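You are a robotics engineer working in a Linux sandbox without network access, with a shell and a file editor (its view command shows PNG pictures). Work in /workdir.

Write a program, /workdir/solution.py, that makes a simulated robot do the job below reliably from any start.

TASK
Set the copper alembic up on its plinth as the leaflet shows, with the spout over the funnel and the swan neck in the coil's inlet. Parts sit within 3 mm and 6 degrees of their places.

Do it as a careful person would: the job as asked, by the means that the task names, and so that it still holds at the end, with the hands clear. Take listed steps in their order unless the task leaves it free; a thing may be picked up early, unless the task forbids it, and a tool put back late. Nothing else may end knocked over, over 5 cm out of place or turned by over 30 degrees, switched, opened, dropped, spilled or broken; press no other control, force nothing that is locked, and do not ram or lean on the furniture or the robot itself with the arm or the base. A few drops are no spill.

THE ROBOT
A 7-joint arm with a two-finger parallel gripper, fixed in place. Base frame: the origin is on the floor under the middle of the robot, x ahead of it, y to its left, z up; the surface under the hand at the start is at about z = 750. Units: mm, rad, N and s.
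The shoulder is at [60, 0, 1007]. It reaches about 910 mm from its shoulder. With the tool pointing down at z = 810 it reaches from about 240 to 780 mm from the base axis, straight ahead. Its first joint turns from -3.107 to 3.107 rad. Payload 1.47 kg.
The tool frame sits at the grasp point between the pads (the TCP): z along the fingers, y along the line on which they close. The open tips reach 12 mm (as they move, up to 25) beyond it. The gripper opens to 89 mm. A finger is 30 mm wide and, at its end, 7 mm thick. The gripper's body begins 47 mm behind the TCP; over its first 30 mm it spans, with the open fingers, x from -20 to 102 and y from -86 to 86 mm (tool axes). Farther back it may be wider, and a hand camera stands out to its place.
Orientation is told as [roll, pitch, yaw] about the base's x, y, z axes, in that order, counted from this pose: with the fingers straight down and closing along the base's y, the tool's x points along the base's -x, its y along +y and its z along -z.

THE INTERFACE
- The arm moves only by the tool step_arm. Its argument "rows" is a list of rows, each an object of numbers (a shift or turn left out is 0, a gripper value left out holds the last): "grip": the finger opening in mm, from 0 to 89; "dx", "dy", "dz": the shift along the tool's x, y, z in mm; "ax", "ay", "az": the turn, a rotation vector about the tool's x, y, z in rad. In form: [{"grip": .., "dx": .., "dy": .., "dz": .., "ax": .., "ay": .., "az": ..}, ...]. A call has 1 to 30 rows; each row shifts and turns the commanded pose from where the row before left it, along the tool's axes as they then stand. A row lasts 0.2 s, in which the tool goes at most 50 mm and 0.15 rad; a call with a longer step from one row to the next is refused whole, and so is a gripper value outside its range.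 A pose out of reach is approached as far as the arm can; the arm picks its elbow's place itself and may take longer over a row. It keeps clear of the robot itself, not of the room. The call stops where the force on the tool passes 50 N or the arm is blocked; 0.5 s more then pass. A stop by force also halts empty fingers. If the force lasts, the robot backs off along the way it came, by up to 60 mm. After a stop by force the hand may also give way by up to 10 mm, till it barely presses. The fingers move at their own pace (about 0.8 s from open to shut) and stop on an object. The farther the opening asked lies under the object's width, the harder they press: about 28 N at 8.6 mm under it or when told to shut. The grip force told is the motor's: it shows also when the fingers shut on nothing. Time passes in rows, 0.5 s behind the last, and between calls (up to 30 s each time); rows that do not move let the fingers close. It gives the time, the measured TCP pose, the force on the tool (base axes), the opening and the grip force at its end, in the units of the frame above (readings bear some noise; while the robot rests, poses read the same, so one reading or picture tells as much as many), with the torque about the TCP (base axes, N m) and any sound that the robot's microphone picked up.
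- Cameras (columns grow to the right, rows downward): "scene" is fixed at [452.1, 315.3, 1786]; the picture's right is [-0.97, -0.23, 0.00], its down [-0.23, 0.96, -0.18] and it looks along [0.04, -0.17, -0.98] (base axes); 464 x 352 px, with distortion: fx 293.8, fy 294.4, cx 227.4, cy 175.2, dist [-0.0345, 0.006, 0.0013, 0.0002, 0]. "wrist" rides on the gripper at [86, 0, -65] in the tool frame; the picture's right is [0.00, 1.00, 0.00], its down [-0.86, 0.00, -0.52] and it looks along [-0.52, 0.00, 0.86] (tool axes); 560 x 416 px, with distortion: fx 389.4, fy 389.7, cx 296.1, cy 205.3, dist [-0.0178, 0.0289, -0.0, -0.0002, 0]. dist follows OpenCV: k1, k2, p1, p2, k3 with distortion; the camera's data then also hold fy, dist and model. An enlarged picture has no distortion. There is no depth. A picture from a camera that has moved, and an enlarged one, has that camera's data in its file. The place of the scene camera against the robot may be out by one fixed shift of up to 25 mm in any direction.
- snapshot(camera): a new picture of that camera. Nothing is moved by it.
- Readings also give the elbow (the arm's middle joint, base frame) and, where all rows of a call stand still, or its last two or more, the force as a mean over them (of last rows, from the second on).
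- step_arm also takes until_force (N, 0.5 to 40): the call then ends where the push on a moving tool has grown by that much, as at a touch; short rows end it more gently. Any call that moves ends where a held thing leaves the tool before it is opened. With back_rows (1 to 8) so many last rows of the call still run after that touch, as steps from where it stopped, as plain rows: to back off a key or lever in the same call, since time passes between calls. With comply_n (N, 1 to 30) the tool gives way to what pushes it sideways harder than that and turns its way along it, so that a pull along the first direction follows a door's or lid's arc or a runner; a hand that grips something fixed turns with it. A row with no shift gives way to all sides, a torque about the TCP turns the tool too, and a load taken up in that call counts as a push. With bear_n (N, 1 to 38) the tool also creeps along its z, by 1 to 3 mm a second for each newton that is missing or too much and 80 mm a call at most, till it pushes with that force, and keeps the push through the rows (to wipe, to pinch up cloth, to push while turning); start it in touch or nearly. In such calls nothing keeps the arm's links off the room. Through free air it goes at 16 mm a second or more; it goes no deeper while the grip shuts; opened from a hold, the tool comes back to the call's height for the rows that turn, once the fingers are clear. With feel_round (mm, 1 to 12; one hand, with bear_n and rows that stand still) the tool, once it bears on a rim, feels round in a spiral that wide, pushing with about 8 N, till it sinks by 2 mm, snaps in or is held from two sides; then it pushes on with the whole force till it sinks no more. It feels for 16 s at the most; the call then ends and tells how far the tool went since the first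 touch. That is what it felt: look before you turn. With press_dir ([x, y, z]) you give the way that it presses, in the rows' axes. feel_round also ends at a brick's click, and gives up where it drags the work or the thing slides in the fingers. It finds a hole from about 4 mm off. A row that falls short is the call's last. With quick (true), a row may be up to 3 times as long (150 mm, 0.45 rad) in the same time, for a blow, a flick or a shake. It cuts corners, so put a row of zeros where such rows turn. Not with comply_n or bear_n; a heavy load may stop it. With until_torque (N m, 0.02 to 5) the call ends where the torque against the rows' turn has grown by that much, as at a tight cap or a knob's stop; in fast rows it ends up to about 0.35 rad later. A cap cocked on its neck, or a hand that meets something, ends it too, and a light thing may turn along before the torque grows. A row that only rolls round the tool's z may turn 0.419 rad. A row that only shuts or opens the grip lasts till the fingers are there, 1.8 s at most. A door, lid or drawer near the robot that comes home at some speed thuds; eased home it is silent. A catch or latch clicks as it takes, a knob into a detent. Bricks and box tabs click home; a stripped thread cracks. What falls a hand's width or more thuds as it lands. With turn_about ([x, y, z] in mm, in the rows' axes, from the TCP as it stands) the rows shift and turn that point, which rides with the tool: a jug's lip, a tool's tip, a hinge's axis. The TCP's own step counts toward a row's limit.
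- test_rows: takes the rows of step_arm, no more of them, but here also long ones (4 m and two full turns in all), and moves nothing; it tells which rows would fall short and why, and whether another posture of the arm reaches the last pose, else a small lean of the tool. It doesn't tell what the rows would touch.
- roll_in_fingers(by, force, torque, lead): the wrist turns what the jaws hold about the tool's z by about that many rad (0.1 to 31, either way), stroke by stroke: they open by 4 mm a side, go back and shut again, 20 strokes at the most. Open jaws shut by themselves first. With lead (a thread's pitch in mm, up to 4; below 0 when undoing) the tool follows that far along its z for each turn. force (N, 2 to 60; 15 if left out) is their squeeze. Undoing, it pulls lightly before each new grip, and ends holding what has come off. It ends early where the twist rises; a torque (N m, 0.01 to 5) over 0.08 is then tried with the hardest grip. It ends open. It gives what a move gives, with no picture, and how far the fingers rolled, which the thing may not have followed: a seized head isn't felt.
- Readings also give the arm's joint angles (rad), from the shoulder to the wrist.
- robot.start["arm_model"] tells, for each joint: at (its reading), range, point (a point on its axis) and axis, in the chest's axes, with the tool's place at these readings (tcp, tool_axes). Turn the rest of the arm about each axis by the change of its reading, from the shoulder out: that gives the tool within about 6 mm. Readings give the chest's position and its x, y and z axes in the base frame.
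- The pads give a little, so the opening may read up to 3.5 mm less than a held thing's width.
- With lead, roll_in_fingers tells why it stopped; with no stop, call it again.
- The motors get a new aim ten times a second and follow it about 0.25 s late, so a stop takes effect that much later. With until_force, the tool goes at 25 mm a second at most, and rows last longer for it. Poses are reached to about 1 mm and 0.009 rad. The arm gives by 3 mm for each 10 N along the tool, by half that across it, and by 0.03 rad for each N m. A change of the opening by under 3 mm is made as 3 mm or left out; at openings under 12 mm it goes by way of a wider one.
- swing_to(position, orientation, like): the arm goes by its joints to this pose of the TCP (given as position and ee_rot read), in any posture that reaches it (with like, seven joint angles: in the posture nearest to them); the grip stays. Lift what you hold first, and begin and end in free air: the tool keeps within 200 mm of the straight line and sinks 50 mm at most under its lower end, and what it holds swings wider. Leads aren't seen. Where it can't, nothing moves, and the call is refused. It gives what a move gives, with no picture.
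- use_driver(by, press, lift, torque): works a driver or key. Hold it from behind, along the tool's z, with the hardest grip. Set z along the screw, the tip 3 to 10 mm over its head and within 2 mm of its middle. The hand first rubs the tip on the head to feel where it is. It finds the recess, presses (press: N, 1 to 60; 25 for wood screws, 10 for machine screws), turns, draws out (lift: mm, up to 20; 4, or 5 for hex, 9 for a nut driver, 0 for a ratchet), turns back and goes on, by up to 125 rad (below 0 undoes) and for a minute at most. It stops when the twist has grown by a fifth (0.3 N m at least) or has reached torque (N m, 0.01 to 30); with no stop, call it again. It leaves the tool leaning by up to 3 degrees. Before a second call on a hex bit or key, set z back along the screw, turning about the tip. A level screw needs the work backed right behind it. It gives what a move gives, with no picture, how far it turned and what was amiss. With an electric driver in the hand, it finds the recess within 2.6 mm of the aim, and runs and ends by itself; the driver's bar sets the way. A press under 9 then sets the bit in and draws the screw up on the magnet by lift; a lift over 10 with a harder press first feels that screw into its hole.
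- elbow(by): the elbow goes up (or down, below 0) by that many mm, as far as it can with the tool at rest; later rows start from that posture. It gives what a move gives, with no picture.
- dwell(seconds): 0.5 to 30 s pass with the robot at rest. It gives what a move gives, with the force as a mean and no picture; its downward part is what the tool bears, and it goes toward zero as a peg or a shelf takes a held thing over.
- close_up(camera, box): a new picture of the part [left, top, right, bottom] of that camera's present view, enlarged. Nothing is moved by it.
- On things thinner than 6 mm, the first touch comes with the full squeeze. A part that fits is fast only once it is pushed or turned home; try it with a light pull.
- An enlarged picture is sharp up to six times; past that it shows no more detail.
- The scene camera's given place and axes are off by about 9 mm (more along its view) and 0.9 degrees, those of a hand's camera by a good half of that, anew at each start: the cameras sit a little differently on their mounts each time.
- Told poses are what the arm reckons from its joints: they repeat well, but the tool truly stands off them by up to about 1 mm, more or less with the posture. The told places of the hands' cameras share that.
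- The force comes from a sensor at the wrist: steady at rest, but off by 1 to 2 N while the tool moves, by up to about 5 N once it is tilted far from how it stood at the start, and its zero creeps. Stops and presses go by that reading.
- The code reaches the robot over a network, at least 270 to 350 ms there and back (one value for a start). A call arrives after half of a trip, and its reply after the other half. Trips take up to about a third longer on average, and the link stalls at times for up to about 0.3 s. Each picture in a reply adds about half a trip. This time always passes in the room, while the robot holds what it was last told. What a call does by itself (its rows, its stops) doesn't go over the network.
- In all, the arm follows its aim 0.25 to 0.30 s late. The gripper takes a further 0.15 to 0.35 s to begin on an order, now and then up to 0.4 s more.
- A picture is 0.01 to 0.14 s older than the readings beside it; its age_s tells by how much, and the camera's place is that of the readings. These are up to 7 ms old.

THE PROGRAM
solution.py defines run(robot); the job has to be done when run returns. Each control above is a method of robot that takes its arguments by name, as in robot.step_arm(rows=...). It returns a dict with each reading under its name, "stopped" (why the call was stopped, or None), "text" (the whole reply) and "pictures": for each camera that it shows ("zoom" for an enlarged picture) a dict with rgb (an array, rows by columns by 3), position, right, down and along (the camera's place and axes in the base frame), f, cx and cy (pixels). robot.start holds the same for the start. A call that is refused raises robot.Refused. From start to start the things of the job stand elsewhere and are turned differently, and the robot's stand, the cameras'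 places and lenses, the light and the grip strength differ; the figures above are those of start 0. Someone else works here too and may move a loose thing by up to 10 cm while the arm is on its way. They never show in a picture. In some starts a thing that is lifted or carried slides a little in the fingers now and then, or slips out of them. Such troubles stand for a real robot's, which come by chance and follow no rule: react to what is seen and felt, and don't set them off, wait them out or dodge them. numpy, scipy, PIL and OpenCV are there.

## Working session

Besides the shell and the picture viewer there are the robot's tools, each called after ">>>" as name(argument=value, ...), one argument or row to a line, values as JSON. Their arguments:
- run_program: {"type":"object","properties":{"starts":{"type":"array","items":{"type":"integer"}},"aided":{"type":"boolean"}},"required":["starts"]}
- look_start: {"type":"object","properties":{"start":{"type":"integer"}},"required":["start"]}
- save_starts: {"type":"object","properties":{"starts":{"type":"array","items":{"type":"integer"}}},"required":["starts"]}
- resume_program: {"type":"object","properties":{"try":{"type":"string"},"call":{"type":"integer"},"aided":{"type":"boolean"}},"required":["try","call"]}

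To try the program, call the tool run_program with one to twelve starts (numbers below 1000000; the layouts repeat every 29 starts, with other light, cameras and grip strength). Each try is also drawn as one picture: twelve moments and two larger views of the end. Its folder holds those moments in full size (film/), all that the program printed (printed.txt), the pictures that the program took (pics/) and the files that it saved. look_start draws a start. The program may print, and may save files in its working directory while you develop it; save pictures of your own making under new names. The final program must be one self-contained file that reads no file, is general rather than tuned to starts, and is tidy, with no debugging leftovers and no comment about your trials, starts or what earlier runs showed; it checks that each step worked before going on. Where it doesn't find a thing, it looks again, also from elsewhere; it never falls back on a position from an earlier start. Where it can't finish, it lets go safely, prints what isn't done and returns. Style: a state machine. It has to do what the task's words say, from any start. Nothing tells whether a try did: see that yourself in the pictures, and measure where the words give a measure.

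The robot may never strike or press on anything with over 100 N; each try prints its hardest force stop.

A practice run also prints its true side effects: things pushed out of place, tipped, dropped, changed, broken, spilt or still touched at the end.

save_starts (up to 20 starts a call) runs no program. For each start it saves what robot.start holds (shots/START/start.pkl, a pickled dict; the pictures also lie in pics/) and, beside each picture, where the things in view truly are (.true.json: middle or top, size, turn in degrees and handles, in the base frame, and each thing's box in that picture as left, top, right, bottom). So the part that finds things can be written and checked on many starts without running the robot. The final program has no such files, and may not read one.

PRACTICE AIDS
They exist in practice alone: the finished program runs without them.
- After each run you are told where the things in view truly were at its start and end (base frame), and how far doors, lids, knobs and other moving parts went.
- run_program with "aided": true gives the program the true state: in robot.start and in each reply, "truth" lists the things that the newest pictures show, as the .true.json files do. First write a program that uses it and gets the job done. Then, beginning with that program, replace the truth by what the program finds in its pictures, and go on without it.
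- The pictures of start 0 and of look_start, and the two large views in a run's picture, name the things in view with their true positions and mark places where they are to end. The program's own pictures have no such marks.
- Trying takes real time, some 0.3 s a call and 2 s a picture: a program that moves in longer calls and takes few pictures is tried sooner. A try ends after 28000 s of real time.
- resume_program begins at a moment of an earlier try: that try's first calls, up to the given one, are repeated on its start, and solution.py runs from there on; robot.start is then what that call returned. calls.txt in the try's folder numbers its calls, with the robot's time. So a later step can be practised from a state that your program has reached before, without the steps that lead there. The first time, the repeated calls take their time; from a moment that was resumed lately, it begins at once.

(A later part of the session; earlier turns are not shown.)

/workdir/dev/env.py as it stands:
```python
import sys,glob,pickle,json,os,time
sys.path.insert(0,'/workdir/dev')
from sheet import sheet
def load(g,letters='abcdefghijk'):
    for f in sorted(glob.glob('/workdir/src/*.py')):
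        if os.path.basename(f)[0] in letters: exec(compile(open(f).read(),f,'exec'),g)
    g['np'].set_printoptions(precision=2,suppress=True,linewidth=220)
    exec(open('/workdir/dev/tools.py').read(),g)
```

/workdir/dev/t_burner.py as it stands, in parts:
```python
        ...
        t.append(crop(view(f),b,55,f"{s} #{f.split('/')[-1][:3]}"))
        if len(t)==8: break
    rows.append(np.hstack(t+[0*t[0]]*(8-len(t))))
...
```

View /workdir/view/a.png

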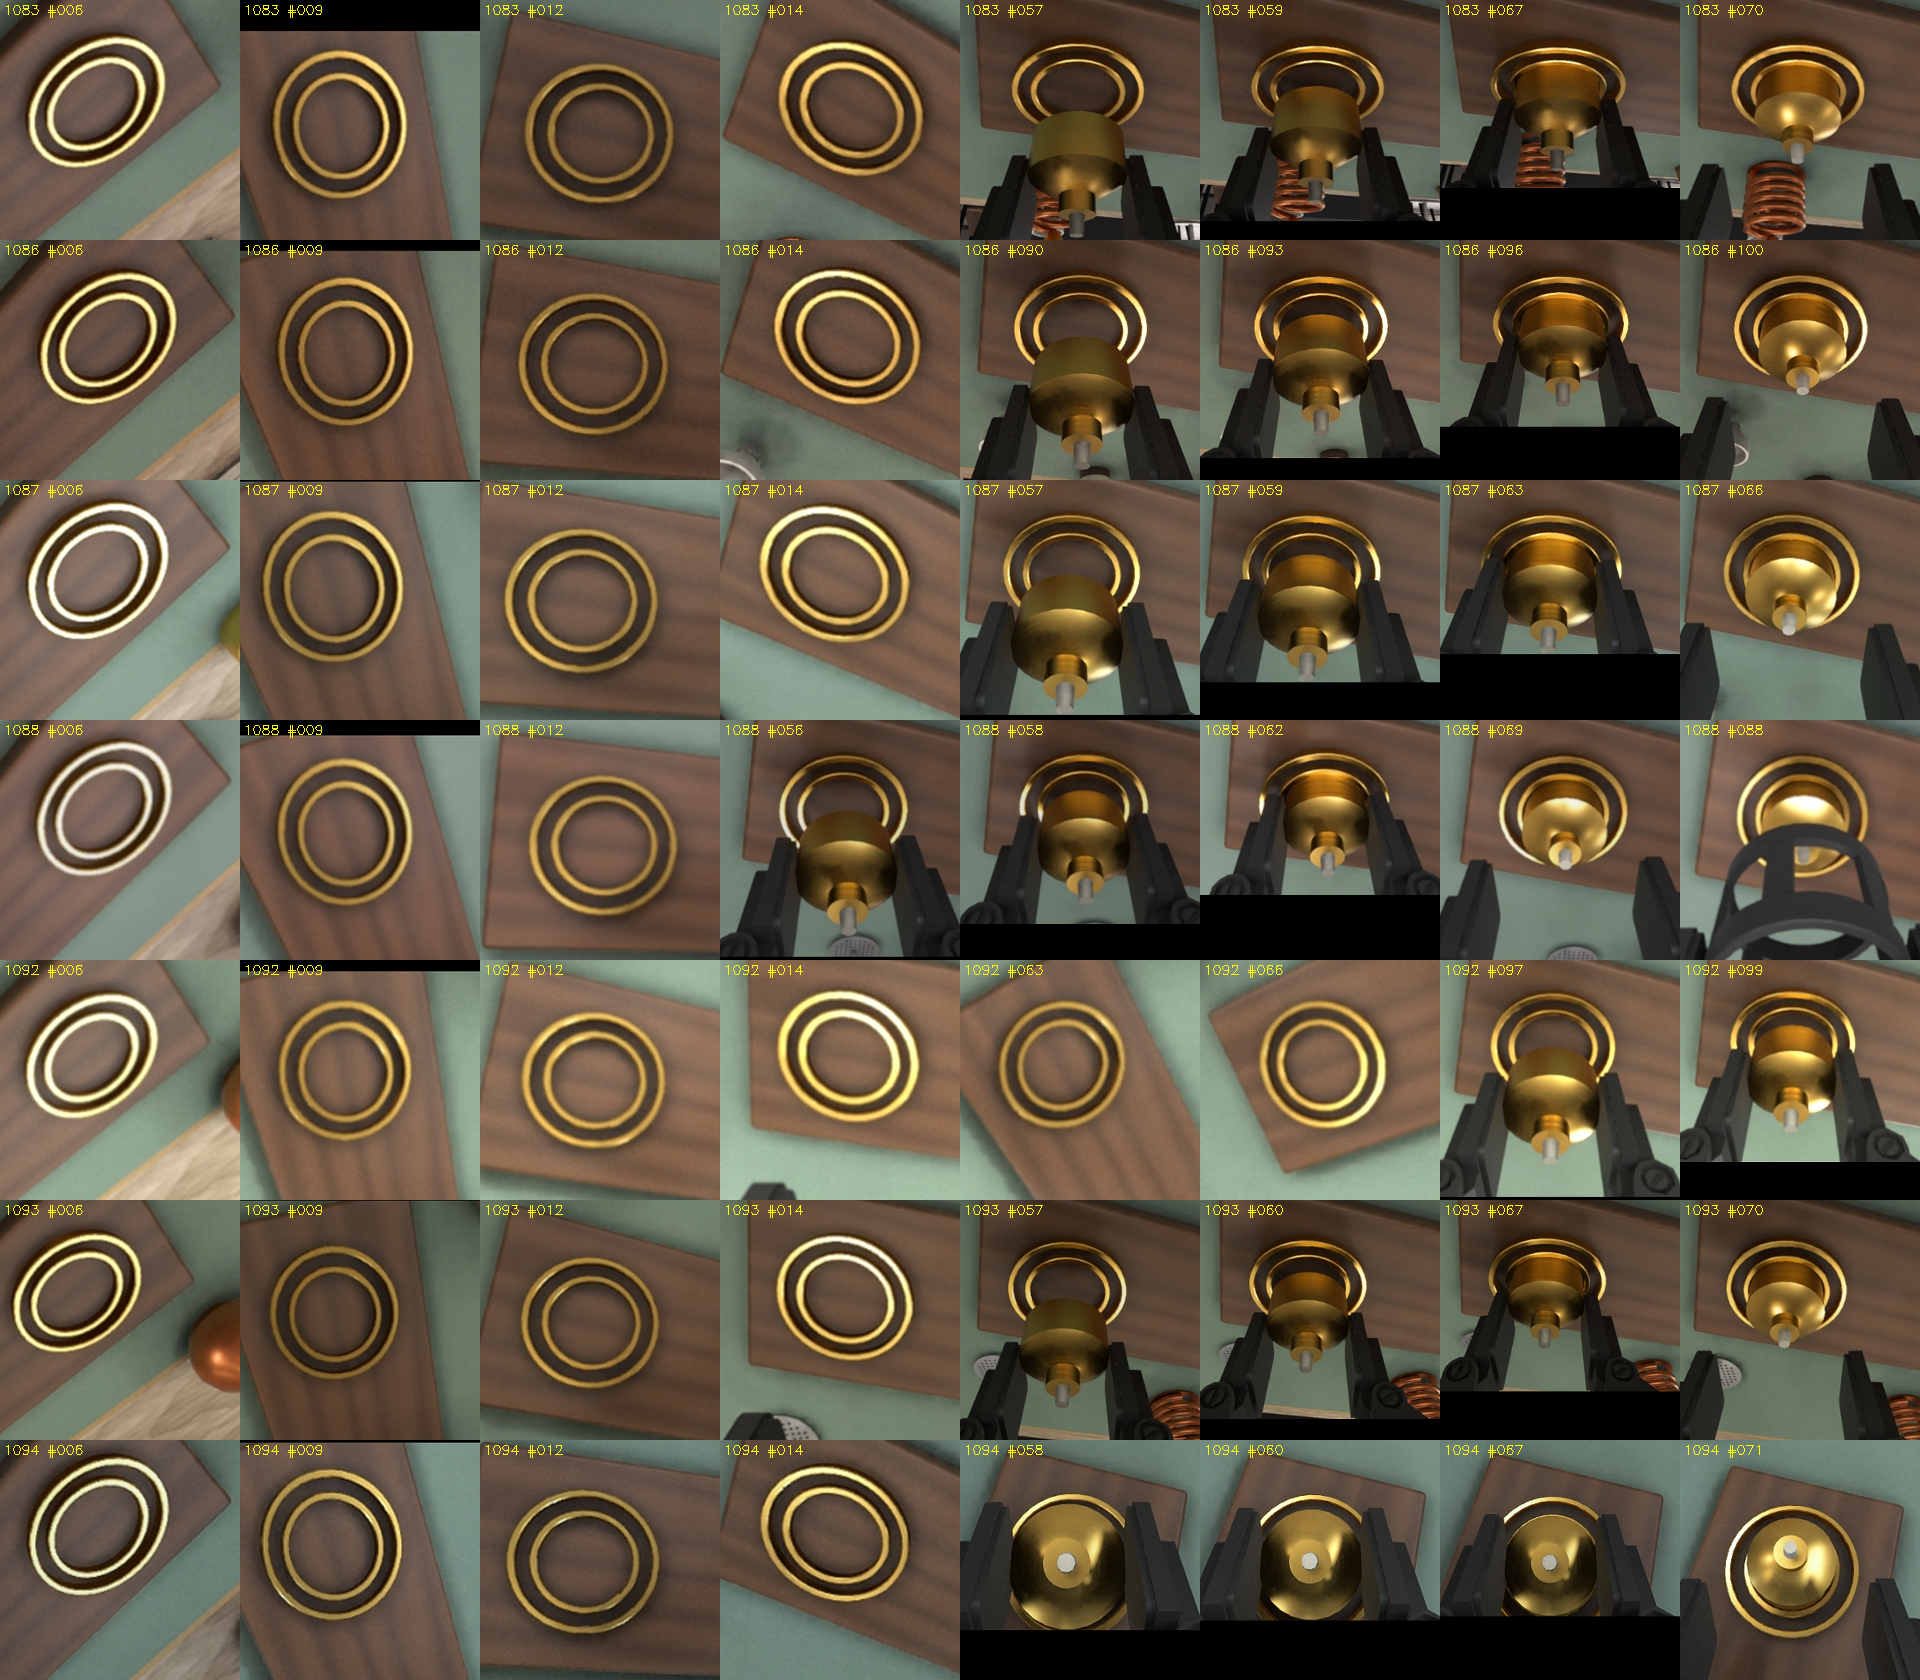

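```bash
cd /workdir && sed -i 's/        if len(t)==8: break/        if len(t)==16: t=t[8:];break/' dev/t_burner.py && python dev/t_burner.py 034 1083:604,100,-90 1086:554,50,-90 1087:604,50,-90 1088:704,50,-90 1092:603,100,-90 1093:554,100,-90 1094:654,50,-90
```

```text
(no output)
```

View /workdir/view/a.png

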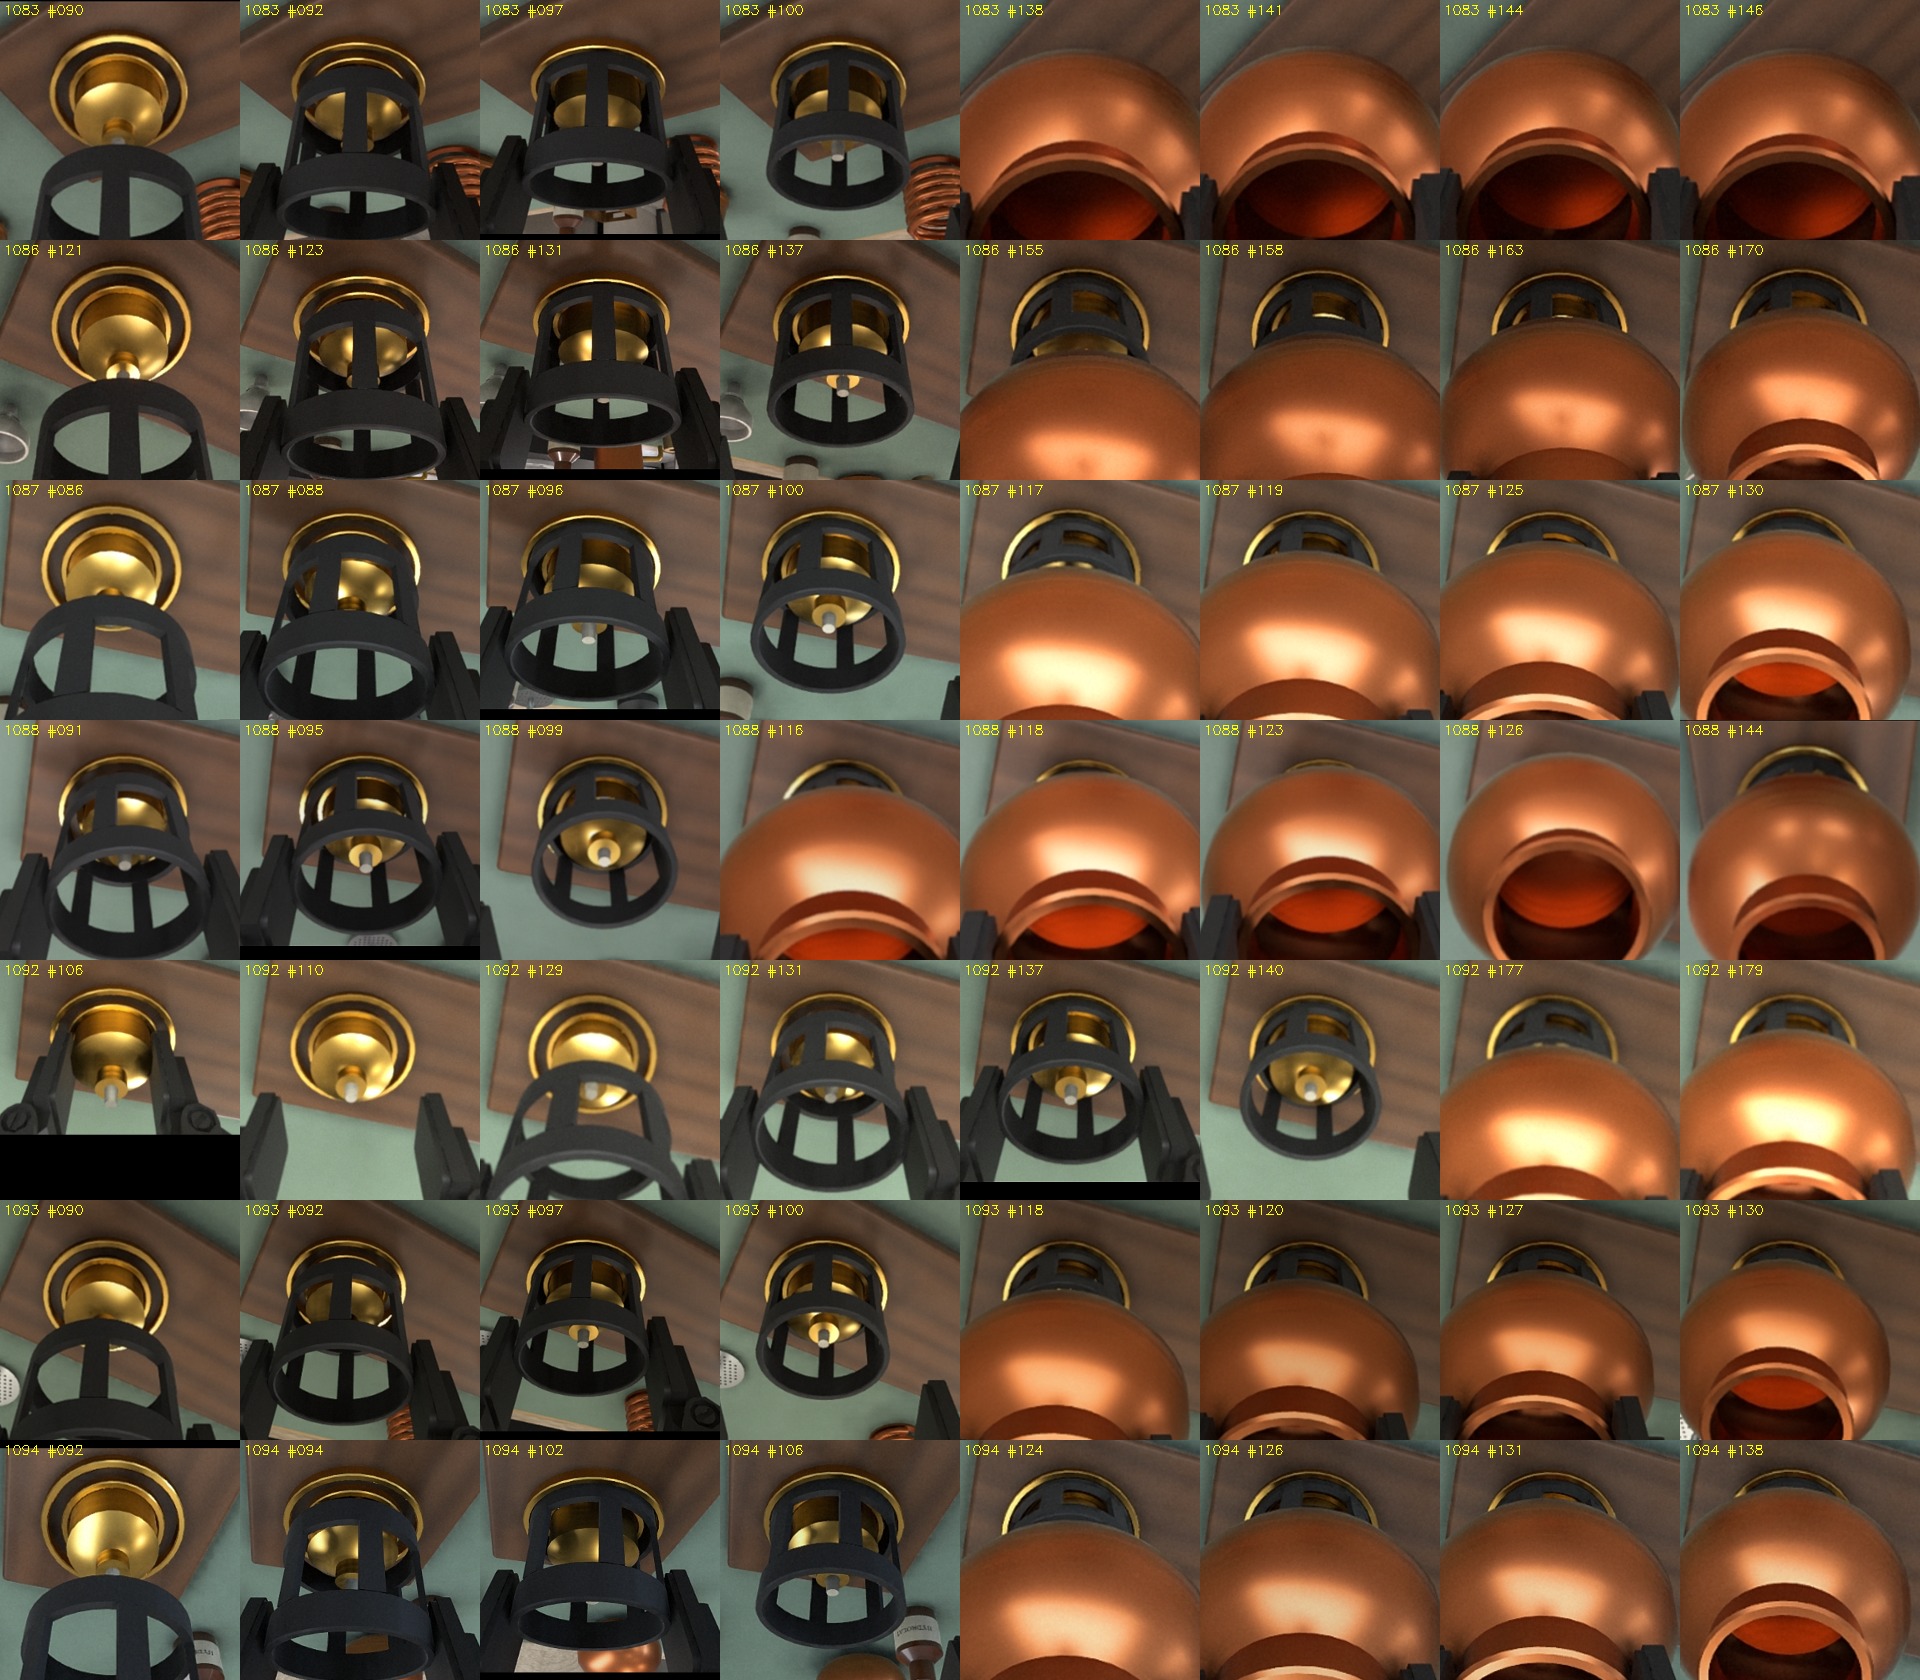

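```bash
cd /workdir && for d in runs/034_start*; do echo "== $d"; cat $d/printed.txt; done
```

```text
== runs/034_start1083
grasp: things have changed round the boiler
carry: the arm stopped: stopped in row 19: the held thing left the tool; the commanded pose is now the measured one
The funnel is not where it was.
The alembic is set up.
== runs/034_start1084
grasp: the arm stopped: stopped in row 5: the held thing left the tool; the commanded pose is now the measured one
The burner is not where it was.
carry: the arm stopped: stopped in row 6: the held thing left the tool; the commanded pose is now the measured one
The boiler is not where it was.
carry: the arm stopped: stopped in row 6: the held thing left the tool; the commanded pose is now the measured one
The pedestal is not where it was.
The alembic is set up.
== runs/034_start1085
The alembic is set up.
== runs/034_start1086
carry: the arm stopped: stopped in row 11: the held thing left the tool; the commanded pose is now the measured one
The thermometer is not where it was.
carry: the arm stopped: stopped in row 17: the held thing left the tool; the commanded pose is now the measured one
The funnel is not where it was.
grasp: the arm stopped: stopped in row 6: the held thing left the tool; the commanded pose is now the measured one
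The bucket is not where it was.
The alembic is set up.
== runs/034_start1087
grasp: things have changed round the sieve
carry: the arm stopped: stopped in row 13: the held thing left the tool; the commanded pose is now the measured one
The coil is not where it was.
The alembic is set up.
== runs/034_start1088
The alembic is set up.
== runs/034_start1089
carry: the arm stopped: stopped in row 8: the held thing left the tool; the commanded pose is now the measured one
The burner is not where it was.
The alembic is set up.
== runs/034_start1090
grasp: things have changed round the column
The alembic is set up.
== runs/034_start1091
grasp: things have changed round the burner
carry: the arm stopped: stopped in row 7: the held thing left the tool; the commanded pose is now the measured one
The boiler is not where it was.
The alembic is set up.
== runs/034_start1092
carry: the arm stopped: stopped in row 6: the held thing left the tool; the commanded pose is now the measured one
The burner is not where it was.
grasp: the boiler is not in the fingers
The alembic is set up.
== runs/034_start1093
The alembic is set up.
== runs/034_start1094
The alembic is set up.
```

>>> run_program(
  starts=[1095,1096,1097,1098,1099,1100,1101,1102,1103,1104,1105,1106],
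)

```text
start 1095: the program ran to its end; ended at 839 s after 439 calls; force stops 0; side effects: none; picture: runs/035_start1095/film.png
truly, at the start (base frame, mm): spirit burner middle [444.0, 57.0, 779.0], turned -101.0 degrees; stove ring middle [747.0, 186.0, 785.0], turned -136.0 degrees; copper boiler middle [638.0, 185.0, 792.0], turned -90.0 degrees; copper column middle [581.0, 302.0, 774.0], turned 162.0 degrees; petal sieve middle [416.0, -43.0, 782.0], turned -22.0 degrees; onion helmet middle [547.0, 177.0, 789.0], turned 69.0 degrees; cooler pedestal middle [565.0, -396.0, 802.0], turned 7.0 degrees; receiver phial middle [659.0, -332.0, 785.0], turned 104.0 degrees; phial funnel middle [508.0, -112.0, 776.0], turned -5.0 degrees; cooling bucket middle [479.0, -399.0, 790.0], turned 106.0 degrees; cooling coil middle [463.0, -278.0, 796.0], turned -33.0 degrees; swan neck pipe middle [729.0, -348.0, 801.0], turned -90.0 degrees; dial thermometer middle [452.0, -173.0, 765.0], turned 124.0 degrees; alembic kit board middle [606.0, -100.0, 783.0], turned -90.0 degrees; walnut plinth middle [654.0, -100.0, 769.0], turned -90.0 degrees
truly, at the end (base frame, mm): spirit burner middle [653.0, -10.0, 793.0], turned -102.0 degrees; stove ring middle [653.0, -10.0, 799.0], turned -90.0 degrees; copper boiler middle [652.0, -10.0, 853.0], turned -105.0 degrees; copper column middle [653.0, -11.0, 903.0], turned 163.0 degrees; onion helmet middle [654.0, -10.0, 949.0], turned 159.0 degrees; cooler pedestal middle [653.0, -150.0, 816.0], turned 37.0 degrees; receiver phial middle [653.0, -208.0, 799.0], turned 179.0 degrees; phial funnel middle [653.0, -208.0, 830.0], turned -82.0 degrees; cooling bucket middle [653.0, -167.0, 885.0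], turned -89.0 degrees; cooling coil middle [654.0, -150.0, 899.0], turned -89.0 degrees; swan neck pipe middle [654.0, -79.0, 965.0], turned -90.0 degrees; dial thermometer middle [654.0, -10.0, 1012.0], turned -90.0 degrees; alembic kit board middle [606.0, -100.0, 783.0], turned -90.0 degrees; walnut plinth middle [654.0, -100.0, 769.0], turned -90.0 degrees
The alembic is set up.

start 1096: the program ran to its end; ended at 882 s after 452 calls; force stops 0; side effects: none; picture: runs/035_start1096/film.png
truly, at the start (base frame, mm): spirit burner middle [315.0, 334.0, 779.0], turned -130.0 degrees; stove ring middle [89.0, 404.0, 785.0], turned -146.0 degrees; copper boiler middle [168.0, 501.0, 792.0], turned -128.0 degrees; copper column middle [219.0, 598.0, 783.0], turned 42.0 degrees; petal sieve middle [246.0, 427.0, 786.0], turned -165.0 degrees; onion helmet middle [457.0, 527.0, 784.0], turned -134.0 degrees; cooler pedestal middle [636.0, 153.0, 802.0], turned -117.0 degrees; receiver phial middle [368.0, 245.0, 785.0], turned 104.0 degrees; phial funnel middle [337.0, 160.0, 776.0], turned -59.0 degrees; cooling bucket middle [671.0, -25.0, 783.0], turned -148.0 degrees; cooling coil middle [461.0, 59.0, 796.0], turned 18.0 degrees; swan neck pipe middle [690.0, 198.0, 801.0], turned -45.0 degrees; dial thermometer middle [721.0, 110.0, 765.0], turned -130.0 degrees; alembic kit board middle [429.0, 287.0, 783.0], turned -45.0 degrees; walnut plinth middle [462.0, 321.0, 769.0], turned -45.0 degrees
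truly, at the end (base frame, mm): copper boiler middle [398.0, 385.0, 853.0], turned -157.0 degrees; copper column middle [399.0, 384.0, 903.0], turned 13.0 degrees; onion helmet middle [399.0, 384.0, 949.0], turned -134.0 degrees; cooler pedestal middle [497.0, 285.0, 816.0], turned -103.0 degrees; receiver phial middle [538.0, 245.0, 799.0], turned 30.0 degrees; phial funnel middle [538.0, 245.0, 830.0], turned -103.0 degrees; cooling bucket middle [509.0, 273.0, 885.0], turned -45.0 degrees; cooling coil middle [496.0, 286.0, 899.0], turned -43.0 degrees; swan neck pipe middle [446.0, 335.0, 965.0], turned -46.0 degrees; dial thermometer middle [399.0, 383.0, 1012.0], turned -45.0 degrees; walnut plinth middle [462.0, 321.0, 769.0], turned -45.0 degrees; alembic kit board middle [429.0, 287.0, 783.0], turned -45.0 degrees
The alembic is set up.

start 1097: the program ran to its end; ended at 802 s after 425 calls; force stops 0; side effects: none; picture: runs/035_start1097/film.png
truly, at the start (base frame, mm): spirit burner middle [470.0, 136.0, 775.0], turned -67.0 degrees; stove ring middle [552.0, 387.0, 785.0], turned 17.0 degrees; copper boiler middle [512.0, 251.0, 792.0], turned 150.0 degrees; copper column middle [568.0, 20.0, 783.0], turned -118.0 degrees; petal sieve middle [469.0, -52.0, 782.0], turned -43.0 degrees; onion helmet middle [582.0, 116.0, 789.0], turned -140.0 degrees; cooler pedestal middle [683.0, -164.0, 802.0], turned -93.0 degrees; receiver phial middle [464.0, -248.0, 776.0], turned 73.0 degrees; phial funnel middle [600.0, -58.0, 776.0], turned 8.0 degrees; cooling bucket middle [713.0, -280.0, 790.0], turned -81.0 degrees; cooling coil middle [575.0, -142.0, 796.0], turned 24.0 degrees; swan neck pipe middle [779.0, -198.0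, 801.0], turned -90.0 degrees; dial thermometer middle [814.0, -254.0, 765.0], turned -74.0 degrees
truly, at the end (base frame, mm): stove ring middle [703.0, 140.0, 799.0], turned -30.0 degrees; copper boiler middle [704.0, 141.0, 853.0], turned 135.0 degrees; copper column middle [704.0, 140.0, 903.0], turned 152.0 degrees; onion helmet middle [704.0, 141.0, 949.0], turned -64.0 degrees; cooler pedestal middle [704.0, 0.0, 816.0], turned -78.0 degrees; receiver phial middle [704.0, -58.0, 799.0], turned 13.0 degrees; phial funnel middle [704.0, -58.0, 830.0], turned -52.0 degrees; cooling bucket middle [703.0, -16.0, 885.0], turned -90.0 degrees; cooling coil middle [703.0, 0.0, 899.0], turned -88.0 degrees; swan neck pipe middle [704.0, 73.0, 965.0], turned -90.0 degrees; dial thermometer middle [704.0, 141.0, 1012.0], turned -90.0 degrees; walnut plinth middle [703.0, 50.0, 769.0], turned -90.0 degrees; alembic kit board middle [656.0, 50.0, 783.0], turned -90.0 degrees
The alembic is set up.

start 1098: the program ran to its end; ended at 1111 s after 599 calls; force stops 0; side effects: none; picture: runs/035_start1098/film.png
truly, at the start (base frame, mm): spirit burner middle [415.0, -64.0, 770.0], turned 135.0 degrees; stove ring middle [557.0, 340.0, 781.0], turned 174.0 degrees; copper boiler middle [730.0, 244.0, 792.0], turned -58.0 degrees; copper column middle [552.0, -172.0, 783.0], turned -169.0 degrees; petal sieve middle [597.0, 193.0, 786.0], turned 32.0 degrees; onion helmet middle [493.0, 198.0, 789.0], turned 135.0 degrees; cooler pedestal middle [635.0, -446.0, 793.0], turned -98.0 degrees; receiver phial middle [669.0, -254.0, 785.0], turned -117.0 degrees; phial funnel middle [427.0, -255.0, 760.0], turned 137.0 degrees; cooling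 bucket middle [532.0, -419.0, 790.0], turned -121.0 degrees; cooling coil middle [418.0, -338.0, 792.0], turned -12.0 degrees; swan neck pipe middle [728.0, -298.0, 801.0], turned -90.0 degrees; dial thermometer middle [597.0, -292.0, 765.0], turned 72.0 degrees
truly, at the end (base frame, mm): spirit burner middle [654.0, 40.0, 793.0], turned 150.0 degrees; stove ring middle [653.0, 40.0, 799.0], turned -90.0 degrees; copper boiler middle [653.0, 39.0, 853.0], turned -74.0 degrees; copper column middle [653.0, 40.0, 903.0], turned 110.0 degrees; onion helmet middle [653.0, 40.0, 949.0], turned -139.0 degrees; cooler pedestal middle [654.0, -101.0, 816.0], turned -21.0 degrees; receiver phial middle [654.0, -158.0, 799.0], turned 160.0 degrees; phial funnel middle [654.0, -158.0, 830.0], turned -51.0 degrees; cooling bucket middle [653.0, -118.0, 885.0], turned -92.0 degrees; cooling coil middle [653.0, -101.0, 899.0], turned -90.0 degrees; swan neck pipe middle [652.0, -29.0, 965.0], turned -90.0 degrees; dial thermometer middle [653.0, 39.0, 1012.0], turned -90.0 degrees; alembic kit board middle [606.0, -50.0, 783.0], turned -90.0 degrees; walnut plinth middle [654.0, -50.0, 769.0], turned -90.0 degrees
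carry: the arm stopped: stopped in row 6: the held thing left the tool; the commanded pose is now the measured one
The column is not where it was.
grasp: the sieve is not in the fingers
carry: the arm stopped: stopped in row 22: the held thing left the tool; the commanded pose is now the measured one
The thermometer is not where it was.
The alembic is set up.

start 1099: the program ran to its end; ended at 911 s after 469 calls; force stops 0; side effects: none; picture: runs/035_start1099/film.png
truly, at the start (base frame, mm): spirit burner middle [426.0, 20.0, 779.0], turned -20.0 degrees; stove ring middle [414.0, 222.0, 785.0], turned 60.0 degrees; copper boiler middle [584.0, 442.0, 792.0], turned 72.0 degrees; copper column middle [779.0, 391.0, 775.0], turned -82.0 degrees; petal sieve middle [372.0, -111.0, 782.0], turned 88.0 degrees; onion helmet middle [440.0, 129.0, 789.0], turned -41.0 degrees; cooler pedestal middle [537.0, -160.0, 802.0], turned 79.0 degrees; receiver phial middle [367.0, 382.0, 776.0], turned 172.0 degrees; phial funnel middle [690.0, -4.0, 776.0], turned 112.0 degrees; cooling bucket middle [417.0, -222.0, 790.0], turned -31.0 degrees; cooling coil middle [447.0, -129.0, 796.0], turned -105.0 degrees; swan neck pipe middle [679.0, -148.0, 801.0], turned -90.0 degrees; dial thermometer middle [534.0, -281.0, 760.0], turned 26.0 degrees; alembic kit board middle [556.0, 100.0, 783.0], turned -90.0 degrees; walnut plinth middle [603.0, 100.0, 769.0], turned -90.0 degrees
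truly, at the end (base frame, mm): stove ring middle [603.0, 191.0, 799.0], turned 30.0 degrees; copper boiler middle [603.0, 192.0, 853.0], turned 42.0 degrees; copper column middle [603.0, 191.0, 903.0], turned -158.0 degrees; onion helmet middle [603.0, 191.0, 949.0], turned 80.0 degrees; cooler pedestal middle [603.0, 51.0, 816.0], turned 94.0 degrees; receiver phial middle [603.0, -7.0, 799.0], turned 97.0 degrees; phial funnel middle [604.0, -7.0, 830.0], turned 7.0 degrees; cooling bucket middle [603.0, 33.0, 885.0], turned -89.0 degrees; cooling coil middle [602.0, 50.0, 899.0], turned -89.0 degrees; swan neck pipe middle [602.0, 124.0, 965.0], turned -90.0 degrees; dial thermometer middle [603.0, 191.0, 1012.0], turned -90.0 degrees; alembic kit board middle [556.0, 100.0, 783.0], turned -90.0 degrees; walnut plinth middle [603.0, 100.0, 769.0], turned -90.0 degrees
The alembic is set up.

start 1100: the program ran to its end; ended at 877 s after 460 calls; force stops 0; side effects: none; picture: runs/035_start1100/film.png
truly, at the start (base frame, mm): spirit burner middle [235.0, 397.0, 779.0], turned -110.0 degrees; stove ring middle [35.0, 582.0, 782.0], turned 92.0 degrees; copper boiler middle [192.0, 519.0, 792.0], turned 46.0 degrees; copper column middle [403.0, 575.0, 779.0], turned -172.0 degrees; petal sieve middle [261.0, 672.0, 786.0], turned -164.0 degrees; onion helmet middle [110.0, 454.0, 789.0], turned 120.0 degrees; cooler pedestal middle [416.0, 199.0, 802.0], turned 119.0 degrees; receiver phial middle [559.0, 231.0, 785.0], turned 110.0 degrees; phial funnel middle [236.0, 266.0, 776.0], turned 19.0 degrees; cooling bucket middle [577.0, 18.0, 785.0], turned -78.0 degrees; cooling coil middle [387.0, 119.0, 796.0], turned -59.0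 degrees; swan neck pipe middle [620.0, 269.0, 801.0], turned -45.0 degrees; dial thermometer middle [301.0, 268.0, 765.0], turned -19.0 degrees; alembic kit board middle [358.0, 358.0, 783.0], turned -45.0 degrees; walnut plinth middle [391.0, 391.0, 769.0], turned -45.0 degrees
truly, at the end (base frame, mm): stove ring middle [328.0, 455.0, 799.0], turned 136.0 degrees; copper boiler middle [328.0, 455.0, 853.0], turned 31.0 degrees; copper column middle [328.0, 454.0, 903.0], turned 55.0 degrees; onion helmet middle [329.0, 455.0, 949.0], turned -150.0 degrees; cooler pedestal middle [427.0, 355.0, 816.0], turned 134.0 degrees; receiver phial middle [468.0, 315.0, 799.0], turned -175.0 degrees; phial funnel middle [468.0, 315.0, 830.0], turned -56.0 degrees; cooling bucket middle [440.0, 344.0, 885.0], turned -45.0 degrees; cooling coil middle [427.0, 355.0, 899.0], turned -45.0 degrees; swan neck pipe middle [376.0, 407.0, 965.0], turned -45.0 degrees; dial thermometer middle [328.0, 454.0, 1012.0], turned -45.0 degrees; alembic kit board middle [358.0, 358.0, 783.0], turned -45.0 degrees; walnut plinth middle [391.0, 391.0, 769.0], turned -45.0 degrees
The alembic is set up.

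start 1101: the program ran to its end; ended at 1075 s after 545 calls; force stops 0; side effects: none; picture: runs/035_start1101/film.png
truly, at the start (base frame, mm): spirit burner middle [535.0, 173.0, 779.0], turned 44.0 degrees; stove ring middle [461.0, 353.0, 785.0], turned -97.0 degrees; copper boiler middle [685.0, 351.0, 792.0], turned -60.0 degrees; copper column middle [807.0, 202.0, 774.0], turned -138.0 degrees; petal sieve middle [445.0, 153.0, 786.0], turned 137.0 degrees; onion helmet middle [638.0, 225.0, 789.0], turned -84.0 degrees; cooler pedestal middle [648.0, -277.0, 802.0], turned -49.0 degrees; receiver phial middle [522.0, 261.0, 785.0], turned -177.0 degrees; phial funnel middle [430.0, 8.0, 767.0], turned -6.0 degrees; cooling bucket middle [595.0, -386.0, 786.0], turned -4.0 degrees; cooling coil middle [422.0, -334.0, 792.0], turned -116.0 degrees; swan neck pipe middle [729.0, -248.0, 801.0], turned -90.0 degrees; dial thermometer middle [735.0, -118.0, 765.0], turned 171.0 degrees
truly, at the end (base frame, mm): spirit burner middle [654.0, 90.0, 793.0], turned 45.0 degrees; stove ring middle [654.0, 90.0, 799.0], turned -30.0 degrees; copper boiler middle [654.0, 90.0, 853.0], turned -75.0 degrees; copper column middle [654.0, 90.0, 903.0], turned -94.0 degrees; onion helmet middle [653.0, 90.0, 949.0], turned -159.0 degrees; cooler pedestal middle [654.0, -50.0, 816.0], turned -19.0 degrees; receiver phial middle [654.0, -108.0, 799.0], turned 79.0 degrees; phial funnel middle [653.0, -108.0, 830.0], turned -64.0 degrees; cooling bucket middle [655.0, -67.0, 885.0], turned -90.0 degrees; cooling coil middle [655.0, -50.0, 899.0], turned -87.0 degrees; swan neck pipe middle [654.0, 21.0, 965.0], turned -90.0 degrees; dial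 thermometer middle [653.0, 89.0, 1012.0], turned -90.0 degrees; alembic kit board middle [606.0, 0.0, 783.0], turned -90.0 degrees; walnut plinth middle [654.0, 0.0, 769.0], turned -90.0 degrees; alembic leaflet middle [950.0, -99.0, 883.0], turned -77.0 degrees
carry: the arm stopped: stopped in row 6: the held thing left the tool; the commanded pose is now the measured one
The burner is not where it was.
The thermometer is not where it was.
grasp: things have changed round the coil
The alembic is set up.

start 1102: the program ran to its end; ended at 1091 s after 594 calls; force stops 0; side effects: none; picture: runs/035_start1102/film.png
truly, at the start (base frame, mm): spirit burner middle [502.0, 271.0, 779.0], turned -141.0 degrees; stove ring middle [495.0, 378.0, 785.0], turned -161.0 degrees; copper boiler middle [589.0, 300.0, 792.0], turned -2.0 degrees; copper column middle [563.0, 486.0, 779.0], turned -66.0 degrees; petal sieve middle [499.0, 185.0, 786.0], turned 81.0 degrees; onion helmet middle [750.0, 319.0, 789.0], turned 158.0 degrees; cooler pedestal middle [509.0, -113.0, 802.0], turned -76.0 degrees; receiver phial middle [420.0, 154.0, 776.0], turned 125.0 degrees; phial funnel middle [578.0, -298.0, 767.0], turned -9.0 degrees; cooling bucket middle [449.0, 46.0, 790.0], turned -60.0 degrees; cooling coil middle [414.0, -93.0, 791.0], turned 27.0 degrees; swan neck pipe middle [729.0, -148.0, 801.0], turned -90.0 degrees; dial thermometer middle [533.0, -47.0, 765.0], turned 154.0 degrees; alembic kit board middle [606.0, 100.0, 783.0], turned -90.0 degrees; walnut plinth middle [653.0, 100.0, 769.0], turned -90.0 degrees
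truly, at the end (base frame, mm): spirit burner middle [653.0, 190.0, 793.0], turned -155.0 degrees; stove ring middle [653.0, 190.0, 799.0], turned 150.0 degrees; copper boiler middle [653.0, 189.0, 853.0], turned -17.0 degrees; copper column middle [652.0, 189.0, 903.0], turned -105.0 degrees; onion helmet middle [652.0, 190.0, 949.0], turned -143.0 degrees; cooler pedestal middle [653.0, 50.0, 816.0], turned -61.0 degrees; receiver phial middle [653.0, -7.0, 799.0], turned 20.0 degrees; phial funnel middle [653.0, -8.0, 830.0], turned -53.0 degrees; cooling bucket middle [653.0, 33.0, 885.0], turned -90.0 degrees; cooling coil middle [653.0, 50.0, 899.0], turned -89.0 degrees; swan neck pipe middle [653.0, 122.0, 965.0], turned -89.0 degrees; dial thermometer middle [653.0, 190.0, 1012.0], turned -90.0 degrees; alembic kit board middle [606.0, 100.0, 783.0], turned -90.0 degrees; walnut plinth middle [653.0, 100.0, 769.0], turned -90.0 degrees
grasp: the arm stopped: stopped in row 7: the held thing left the tool; the commanded pose is now the measured one
The column is not where it was.
carry: the arm stopped: stopped in row 8: the held thing left the tool; the commanded pose is now the measured one
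The bucket is not where it was.
The alembic is set up.

start 1103: the program ran to its end; ended at 779 s after 407 calls; force stops 0; side effects: none; picture: runs/035_start1103/film.png
truly, at the start (base frame, mm): spirit burner middle [651.0, 127.0, 779.0], turned 150.0 degrees; stove ring middle [400.0, 283.0, 785.0], turned -166.0 degrees; copper boiler middle [518.0, 346.0, 792.0], turned 168.0 degrees; copper column middle [636.0, 278.0, 783.0], turned -128.0 degrees; petal sieve middle [420.0, -58.0, 786.0], turned 6.0 degrees; onion helmet middle [488.0, 211.0, 789.0], turned 105.0 degrees; cooler pedestal middle [461.0, -136.0, 802.0], turned -87.0 degrees; receiver phial middle [525.0, -247.0, 785.0], turned -67.0 degrees; phial funnel middle [379.0, -336.0, 776.0], turned 61.0 degrees; cooling bucket middle [473.0, -388.0, 786.0], turned 3.0 degrees; cooling coil middle [322.0, -181.0, 792.0], turned 20.0 degrees; swan neck pipe middle [629.0, -248.0, 801.0], turned -90.0 degrees; dial thermometer middle [677.0, -320.0, 772.0], turned 77.0 degrees; alembic kit board middle [506.0, 0.0, 783.0], turned -90.0 degrees; walnut plinth middle [554.0, 0.0, 769.0], turned -90.0 degrees; alembic leaflet middle [838.0, -182.0, 883.0], turned -102.0 degrees
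truly, at the end (base frame, mm): spirit burner middle [553.0, 90.0, 793.0], turned 165.0 degrees; stove ring middle [554.0, 90.0, 799.0], turned 150.0 degrees; copper boiler middle [553.0, 90.0, 853.0], turned 152.0 degrees; copper column middle [553.0, 90.0, 903.0], turned -143.0 degrees; onion helmet middle [553.0, 91.0, 949.0], turned -154.0 degrees; cooler pedestal middle [554.0, -49.0, 816.0], turned -72.0 degrees; receiver phial middle [553.0, -107.0, 799.0], turned -97.0 degrees; phial funnel middle [554.0, -108.0, 830.0], turned 46.0 degrees; cooling bucket middle [554.0, -67.0, 885.0], turned -90.0 degrees; cooling coil middle [553.0, -50.0, 899.0], turned -88.0 degrees; swan neck pipe middle [553.0, 24.0, 965.0], turned -90.0 degrees; alembic kit board middle [506.0, 0.0, 783.0], turned -90.0 degrees; walnut plinth middle [554.0, 0.0, 769.0], turned -90.0 degrees; alembic leaflet middle [838.0, -182.0, 883.0], turned -102.0 degrees
The alembic is set up.

start 1104: the program ran to its end; ended at 1085 s after 548 calls; force stops 0; side effects: none; picture: runs/035_start1104/film.png
truly, at the start (base frame, mm): spirit burner middle [525.0, 248.0, 776.0], turned 17.0 degrees; stove ring middle [562.0, 333.0, 785.0], turned -76.0 degrees; copper boiler middle [671.0, 445.0, 788.0], turned -129.0 degrees; copper column middle [698.0, 245.0, 783.0], turned -90.0 degrees; petal sieve middle [520.0, 40.0, 782.0], turned 1.0 degrees; onion helmet middle [847.0, 189.0, 789.0], turned -87.0 degrees; cooler pedestal middle [640.0, -252.0, 802.0], turned 112.0 degrees; receiver phial middle [519.0, -16.0, 776.0], turned -1.0 degrees; phial funnel middle [748.0, -317.0, 776.0], turned -123.0 degrees; cooling bucket middle [541.0, -287.0, 790.0],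 turned 162.0 degrees; cooling coil middle [616.0, 150.0, 796.0], turned -26.0 degrees; swan neck pipe middle [829.0, -198.0, 801.0], turned -90.0 degrees; dial thermometer middle [710.0, -209.0, 765.0], turned 40.0 degrees; alembic kit board middle [706.0, 50.0, 783.0], turned -90.0 degrees; walnut plinth middle [753.0, 50.0, 769.0], turned -90.0 degrees
truly, at the end (base frame, mm): stove ring middle [754.0, 141.0, 799.0], turned -30.0 degrees; copper boiler middle [754.0, 140.0, 853.0], turned -143.0 degrees; copper column middle [754.0, 140.0, 903.0], turned -75.0 degrees; onion helmet middle [754.0, 140.0, 949.0], turned -121.0 degrees; cooler pedestal middle [753.0, 0.0, 816.0], turned 162.0 degrees; receiver phial middle [754.0, -58.0, 799.0], turned -121.0 degrees; phial funnel middle [753.0, -58.0, 830.0], turned 127.0 degrees; cooling bucket middle [753.0, -17.0, 885.0], turned -90.0 degrees; cooling coil middle [752.0, 0.0, 899.0], turned -90.0 degrees; swan neck pipe middle [912.0, -195.0, 757.0], turned -98.0 degrees; dial thermometer middle [710.0, -209.0, 765.0], turned 40.0 degrees; alembic leaflet middle [1037.0, -60.0, 883.0], turned -103.0 degrees; walnut plinth middle [753.0, 50.0, 769.0], turned -90.0 degrees; alembic kit board middle [706.0, 50.0, 783.0], turned -90.0 degrees
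carry: the arm stopped: stopped in row 5: the held thing left the tool; the commanded pose is now the measured one
The stove ring is not where it was.
grasp: the arm stopped: stopped in row 5: the held thing left the tool; the commanded pose is now the measured one
The helmet is not where it was.
grasp: the arm stopped: stopped in row 5: the held thing left the tool; the commanded pose is now the measured one
The pedestal is not where it was.
carry: the arm stopped: stopped in row 6: the held thing left the tool; the commanded pose is now the measured one
The funnel is not where it was.
grasp: the arm stopped: stopped in row 5: the held thing left the tool; the commanded pose is now the measured one
The swan neck is not where it was.
The swan neck cannot be reached as it lies.
The swan neck cannot be reached as it lies.
The swan neck cannot be reached as it lies.
The swan neck cannot be reached as it lies.
Not on its seat: swan neck, thermometer

start 1105: the program ran to its end; ended at 798 s after 432 calls; force stops 0; side effects: none; picture: runs/035_start1105/film.png
truly, at the start (base frame, mm): spirit burner middle [856.0, 120.0, 770.0], turned -178.0 degrees; stove ring middle [422.0, 379.0, 783.0], turned 161.0 degrees; copper boiler middle [580.0, 319.0, 792.0], turned 14.0 degrees; copper column middle [371.0, 38.0, 779.0], turned 40.0 degrees; petal sieve middle [597.0, 218.0, 786.0], turned -121.0 degrees; onion helmet middle [457.0, 145.0, 789.0], turned -115.0 degrees; cooler pedestal middle [612.0, -330.0, 802.0], turned -3.0 degrees; receiver phial middle [408.0, -63.0, 785.0], turned 7.0 degrees; phial funnel middle [370.0, 232.0, 767.0], turned -164.0 degrees; cooling bucket middle [503.0, -235.0, 790.0], turned 174.0 degrees; cooling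 coil middle [406.0, -186.0, 796.0], turned -144.0 degrees; swan neck pipe middle [679.0, -248.0, 801.0], turned -90.0 degrees; dial thermometer middle [464.0, -370.0, 765.0], turned -173.0 degrees; alembic kit board middle [556.0, 0.0, 783.0], turned -90.0 degrees; walnut plinth middle [603.0, 0.0, 769.0], turned -90.0 degrees
truly, at the end (base frame, mm): spirit burner middle [603.0, 89.0, 793.0], turned 62.0 degrees; stove ring middle [603.0, 91.0, 799.0], turned 150.0 degrees; copper boiler middle [603.0, 91.0, 853.0], turned -1.0 degrees; copper column middle [604.0, 90.0, 903.0], turned -6.0 degrees; onion helmet middle [603.0, 90.0, 949.0], turned 6.0 degrees; cooler pedestal middle [604.0, -49.0, 816.0], turned 27.0 degrees; receiver phial middle [604.0, -108.0, 799.0], turned -53.0 degrees; phial funnel middle [603.0, -107.0, 830.0], turned 105.0 degrees; cooling bucket middle [605.0, -67.0, 885.0], turned -90.0 degrees; cooling coil middle [604.0, -50.0, 899.0], turned -90.0 degrees; swan neck pipe middle [603.0, 22.0, 965.0], turned -90.0 degrees; dial thermometer middle [604.0, 90.0, 1012.0], turned -90.0 degrees; alembic kit board middle [556.0, 0.0, 783.0], turned -90.0 degrees; walnut plinth middle [604.0, 0.0, 769.0], turned -90.0 degrees; alembic leaflet middle [872.0, -197.0, 883.0], turned -92.0 degrees
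The alembic is set up.

start 1106: the program ran to its end; ended at 922 s after 515 calls; force stops 0; side effects: none; picture: runs/035_start1106/film.png
truly, at the start (base frame, mm): spirit burner middle [474.0, -72.0, 775.0], turned -15.0 degrees; stove ring middle [531.0, 382.0, 783.0], turned -107.0 degrees; copper boiler middle [696.0, 348.0, 792.0], turned -138.0 degrees; copper column middle [559.0, 268.0, 783.0], turned 26.0 degrees; petal sieve middle [473.0, 140.0, 783.0], turned 76.0 degrees; onion helmet middle [847.0, 181.0, 784.0], turned -50.0 degrees; cooler pedestal middle [539.0, 25.0, 802.0], turned -63.0 degrees; receiver phial middle [740.0, -224.0, 785.0], turned 179.0 degrees; phial funnel middle [585.0, 153.0, 776.0], turned -77.0 degrees; cooling bucket middle [528.0, -351.0, 790.0], turned 89.0 degrees; cooling coil middle [592.0, -178.0, 796.0], turned -159.0 degrees; swan neck pipe middle [779.0, -248.0, 801.0], turned -90.0 degrees; dial thermometer middle [643.0, -271.0, 765.0], turned -147.0 degrees; alembic kit board middle [656.0, 0.0, 783.0], turned -90.0 degrees
truly, at the end (base frame, mm): stove ring middle [704.0, 90.0, 799.0], turned -90.0 degrees; copper boiler middle [704.0, 90.0, 853.0], turned -151.0 degrees; copper column middle [703.0, 90.0, 903.0], turned 11.0 degrees; onion helmet middle [702.0, 90.0, 949.0], turned -87.0 degrees; cooler pedestal middle [704.0, -50.0, 816.0], turned -63.0 degrees; receiver phial middle [704.0, -108.0, 799.0], turned -121.0 degrees; phial funnel middle [704.0, -108.0, 830.0], turned -167.0 degrees; cooling bucket middle [704.0, -67.0, 885.0], turned -90.0 degrees; cooling coil middle [704.0, -50.0, 899.0], turned -90.0 degrees; swan neck pipe middle [704.0, 22.0, 965.0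], turned -90.0 degrees; dial thermometer middle [703.0, 90.0, 1012.0], turned -90.0 degrees; alembic kit board middle [656.0, 0.0, 783.0], turned -90.0 degrees; walnut plinth middle [704.0, 0.0, 769.0], turned -90.0 degrees
The alembic is set up.
```

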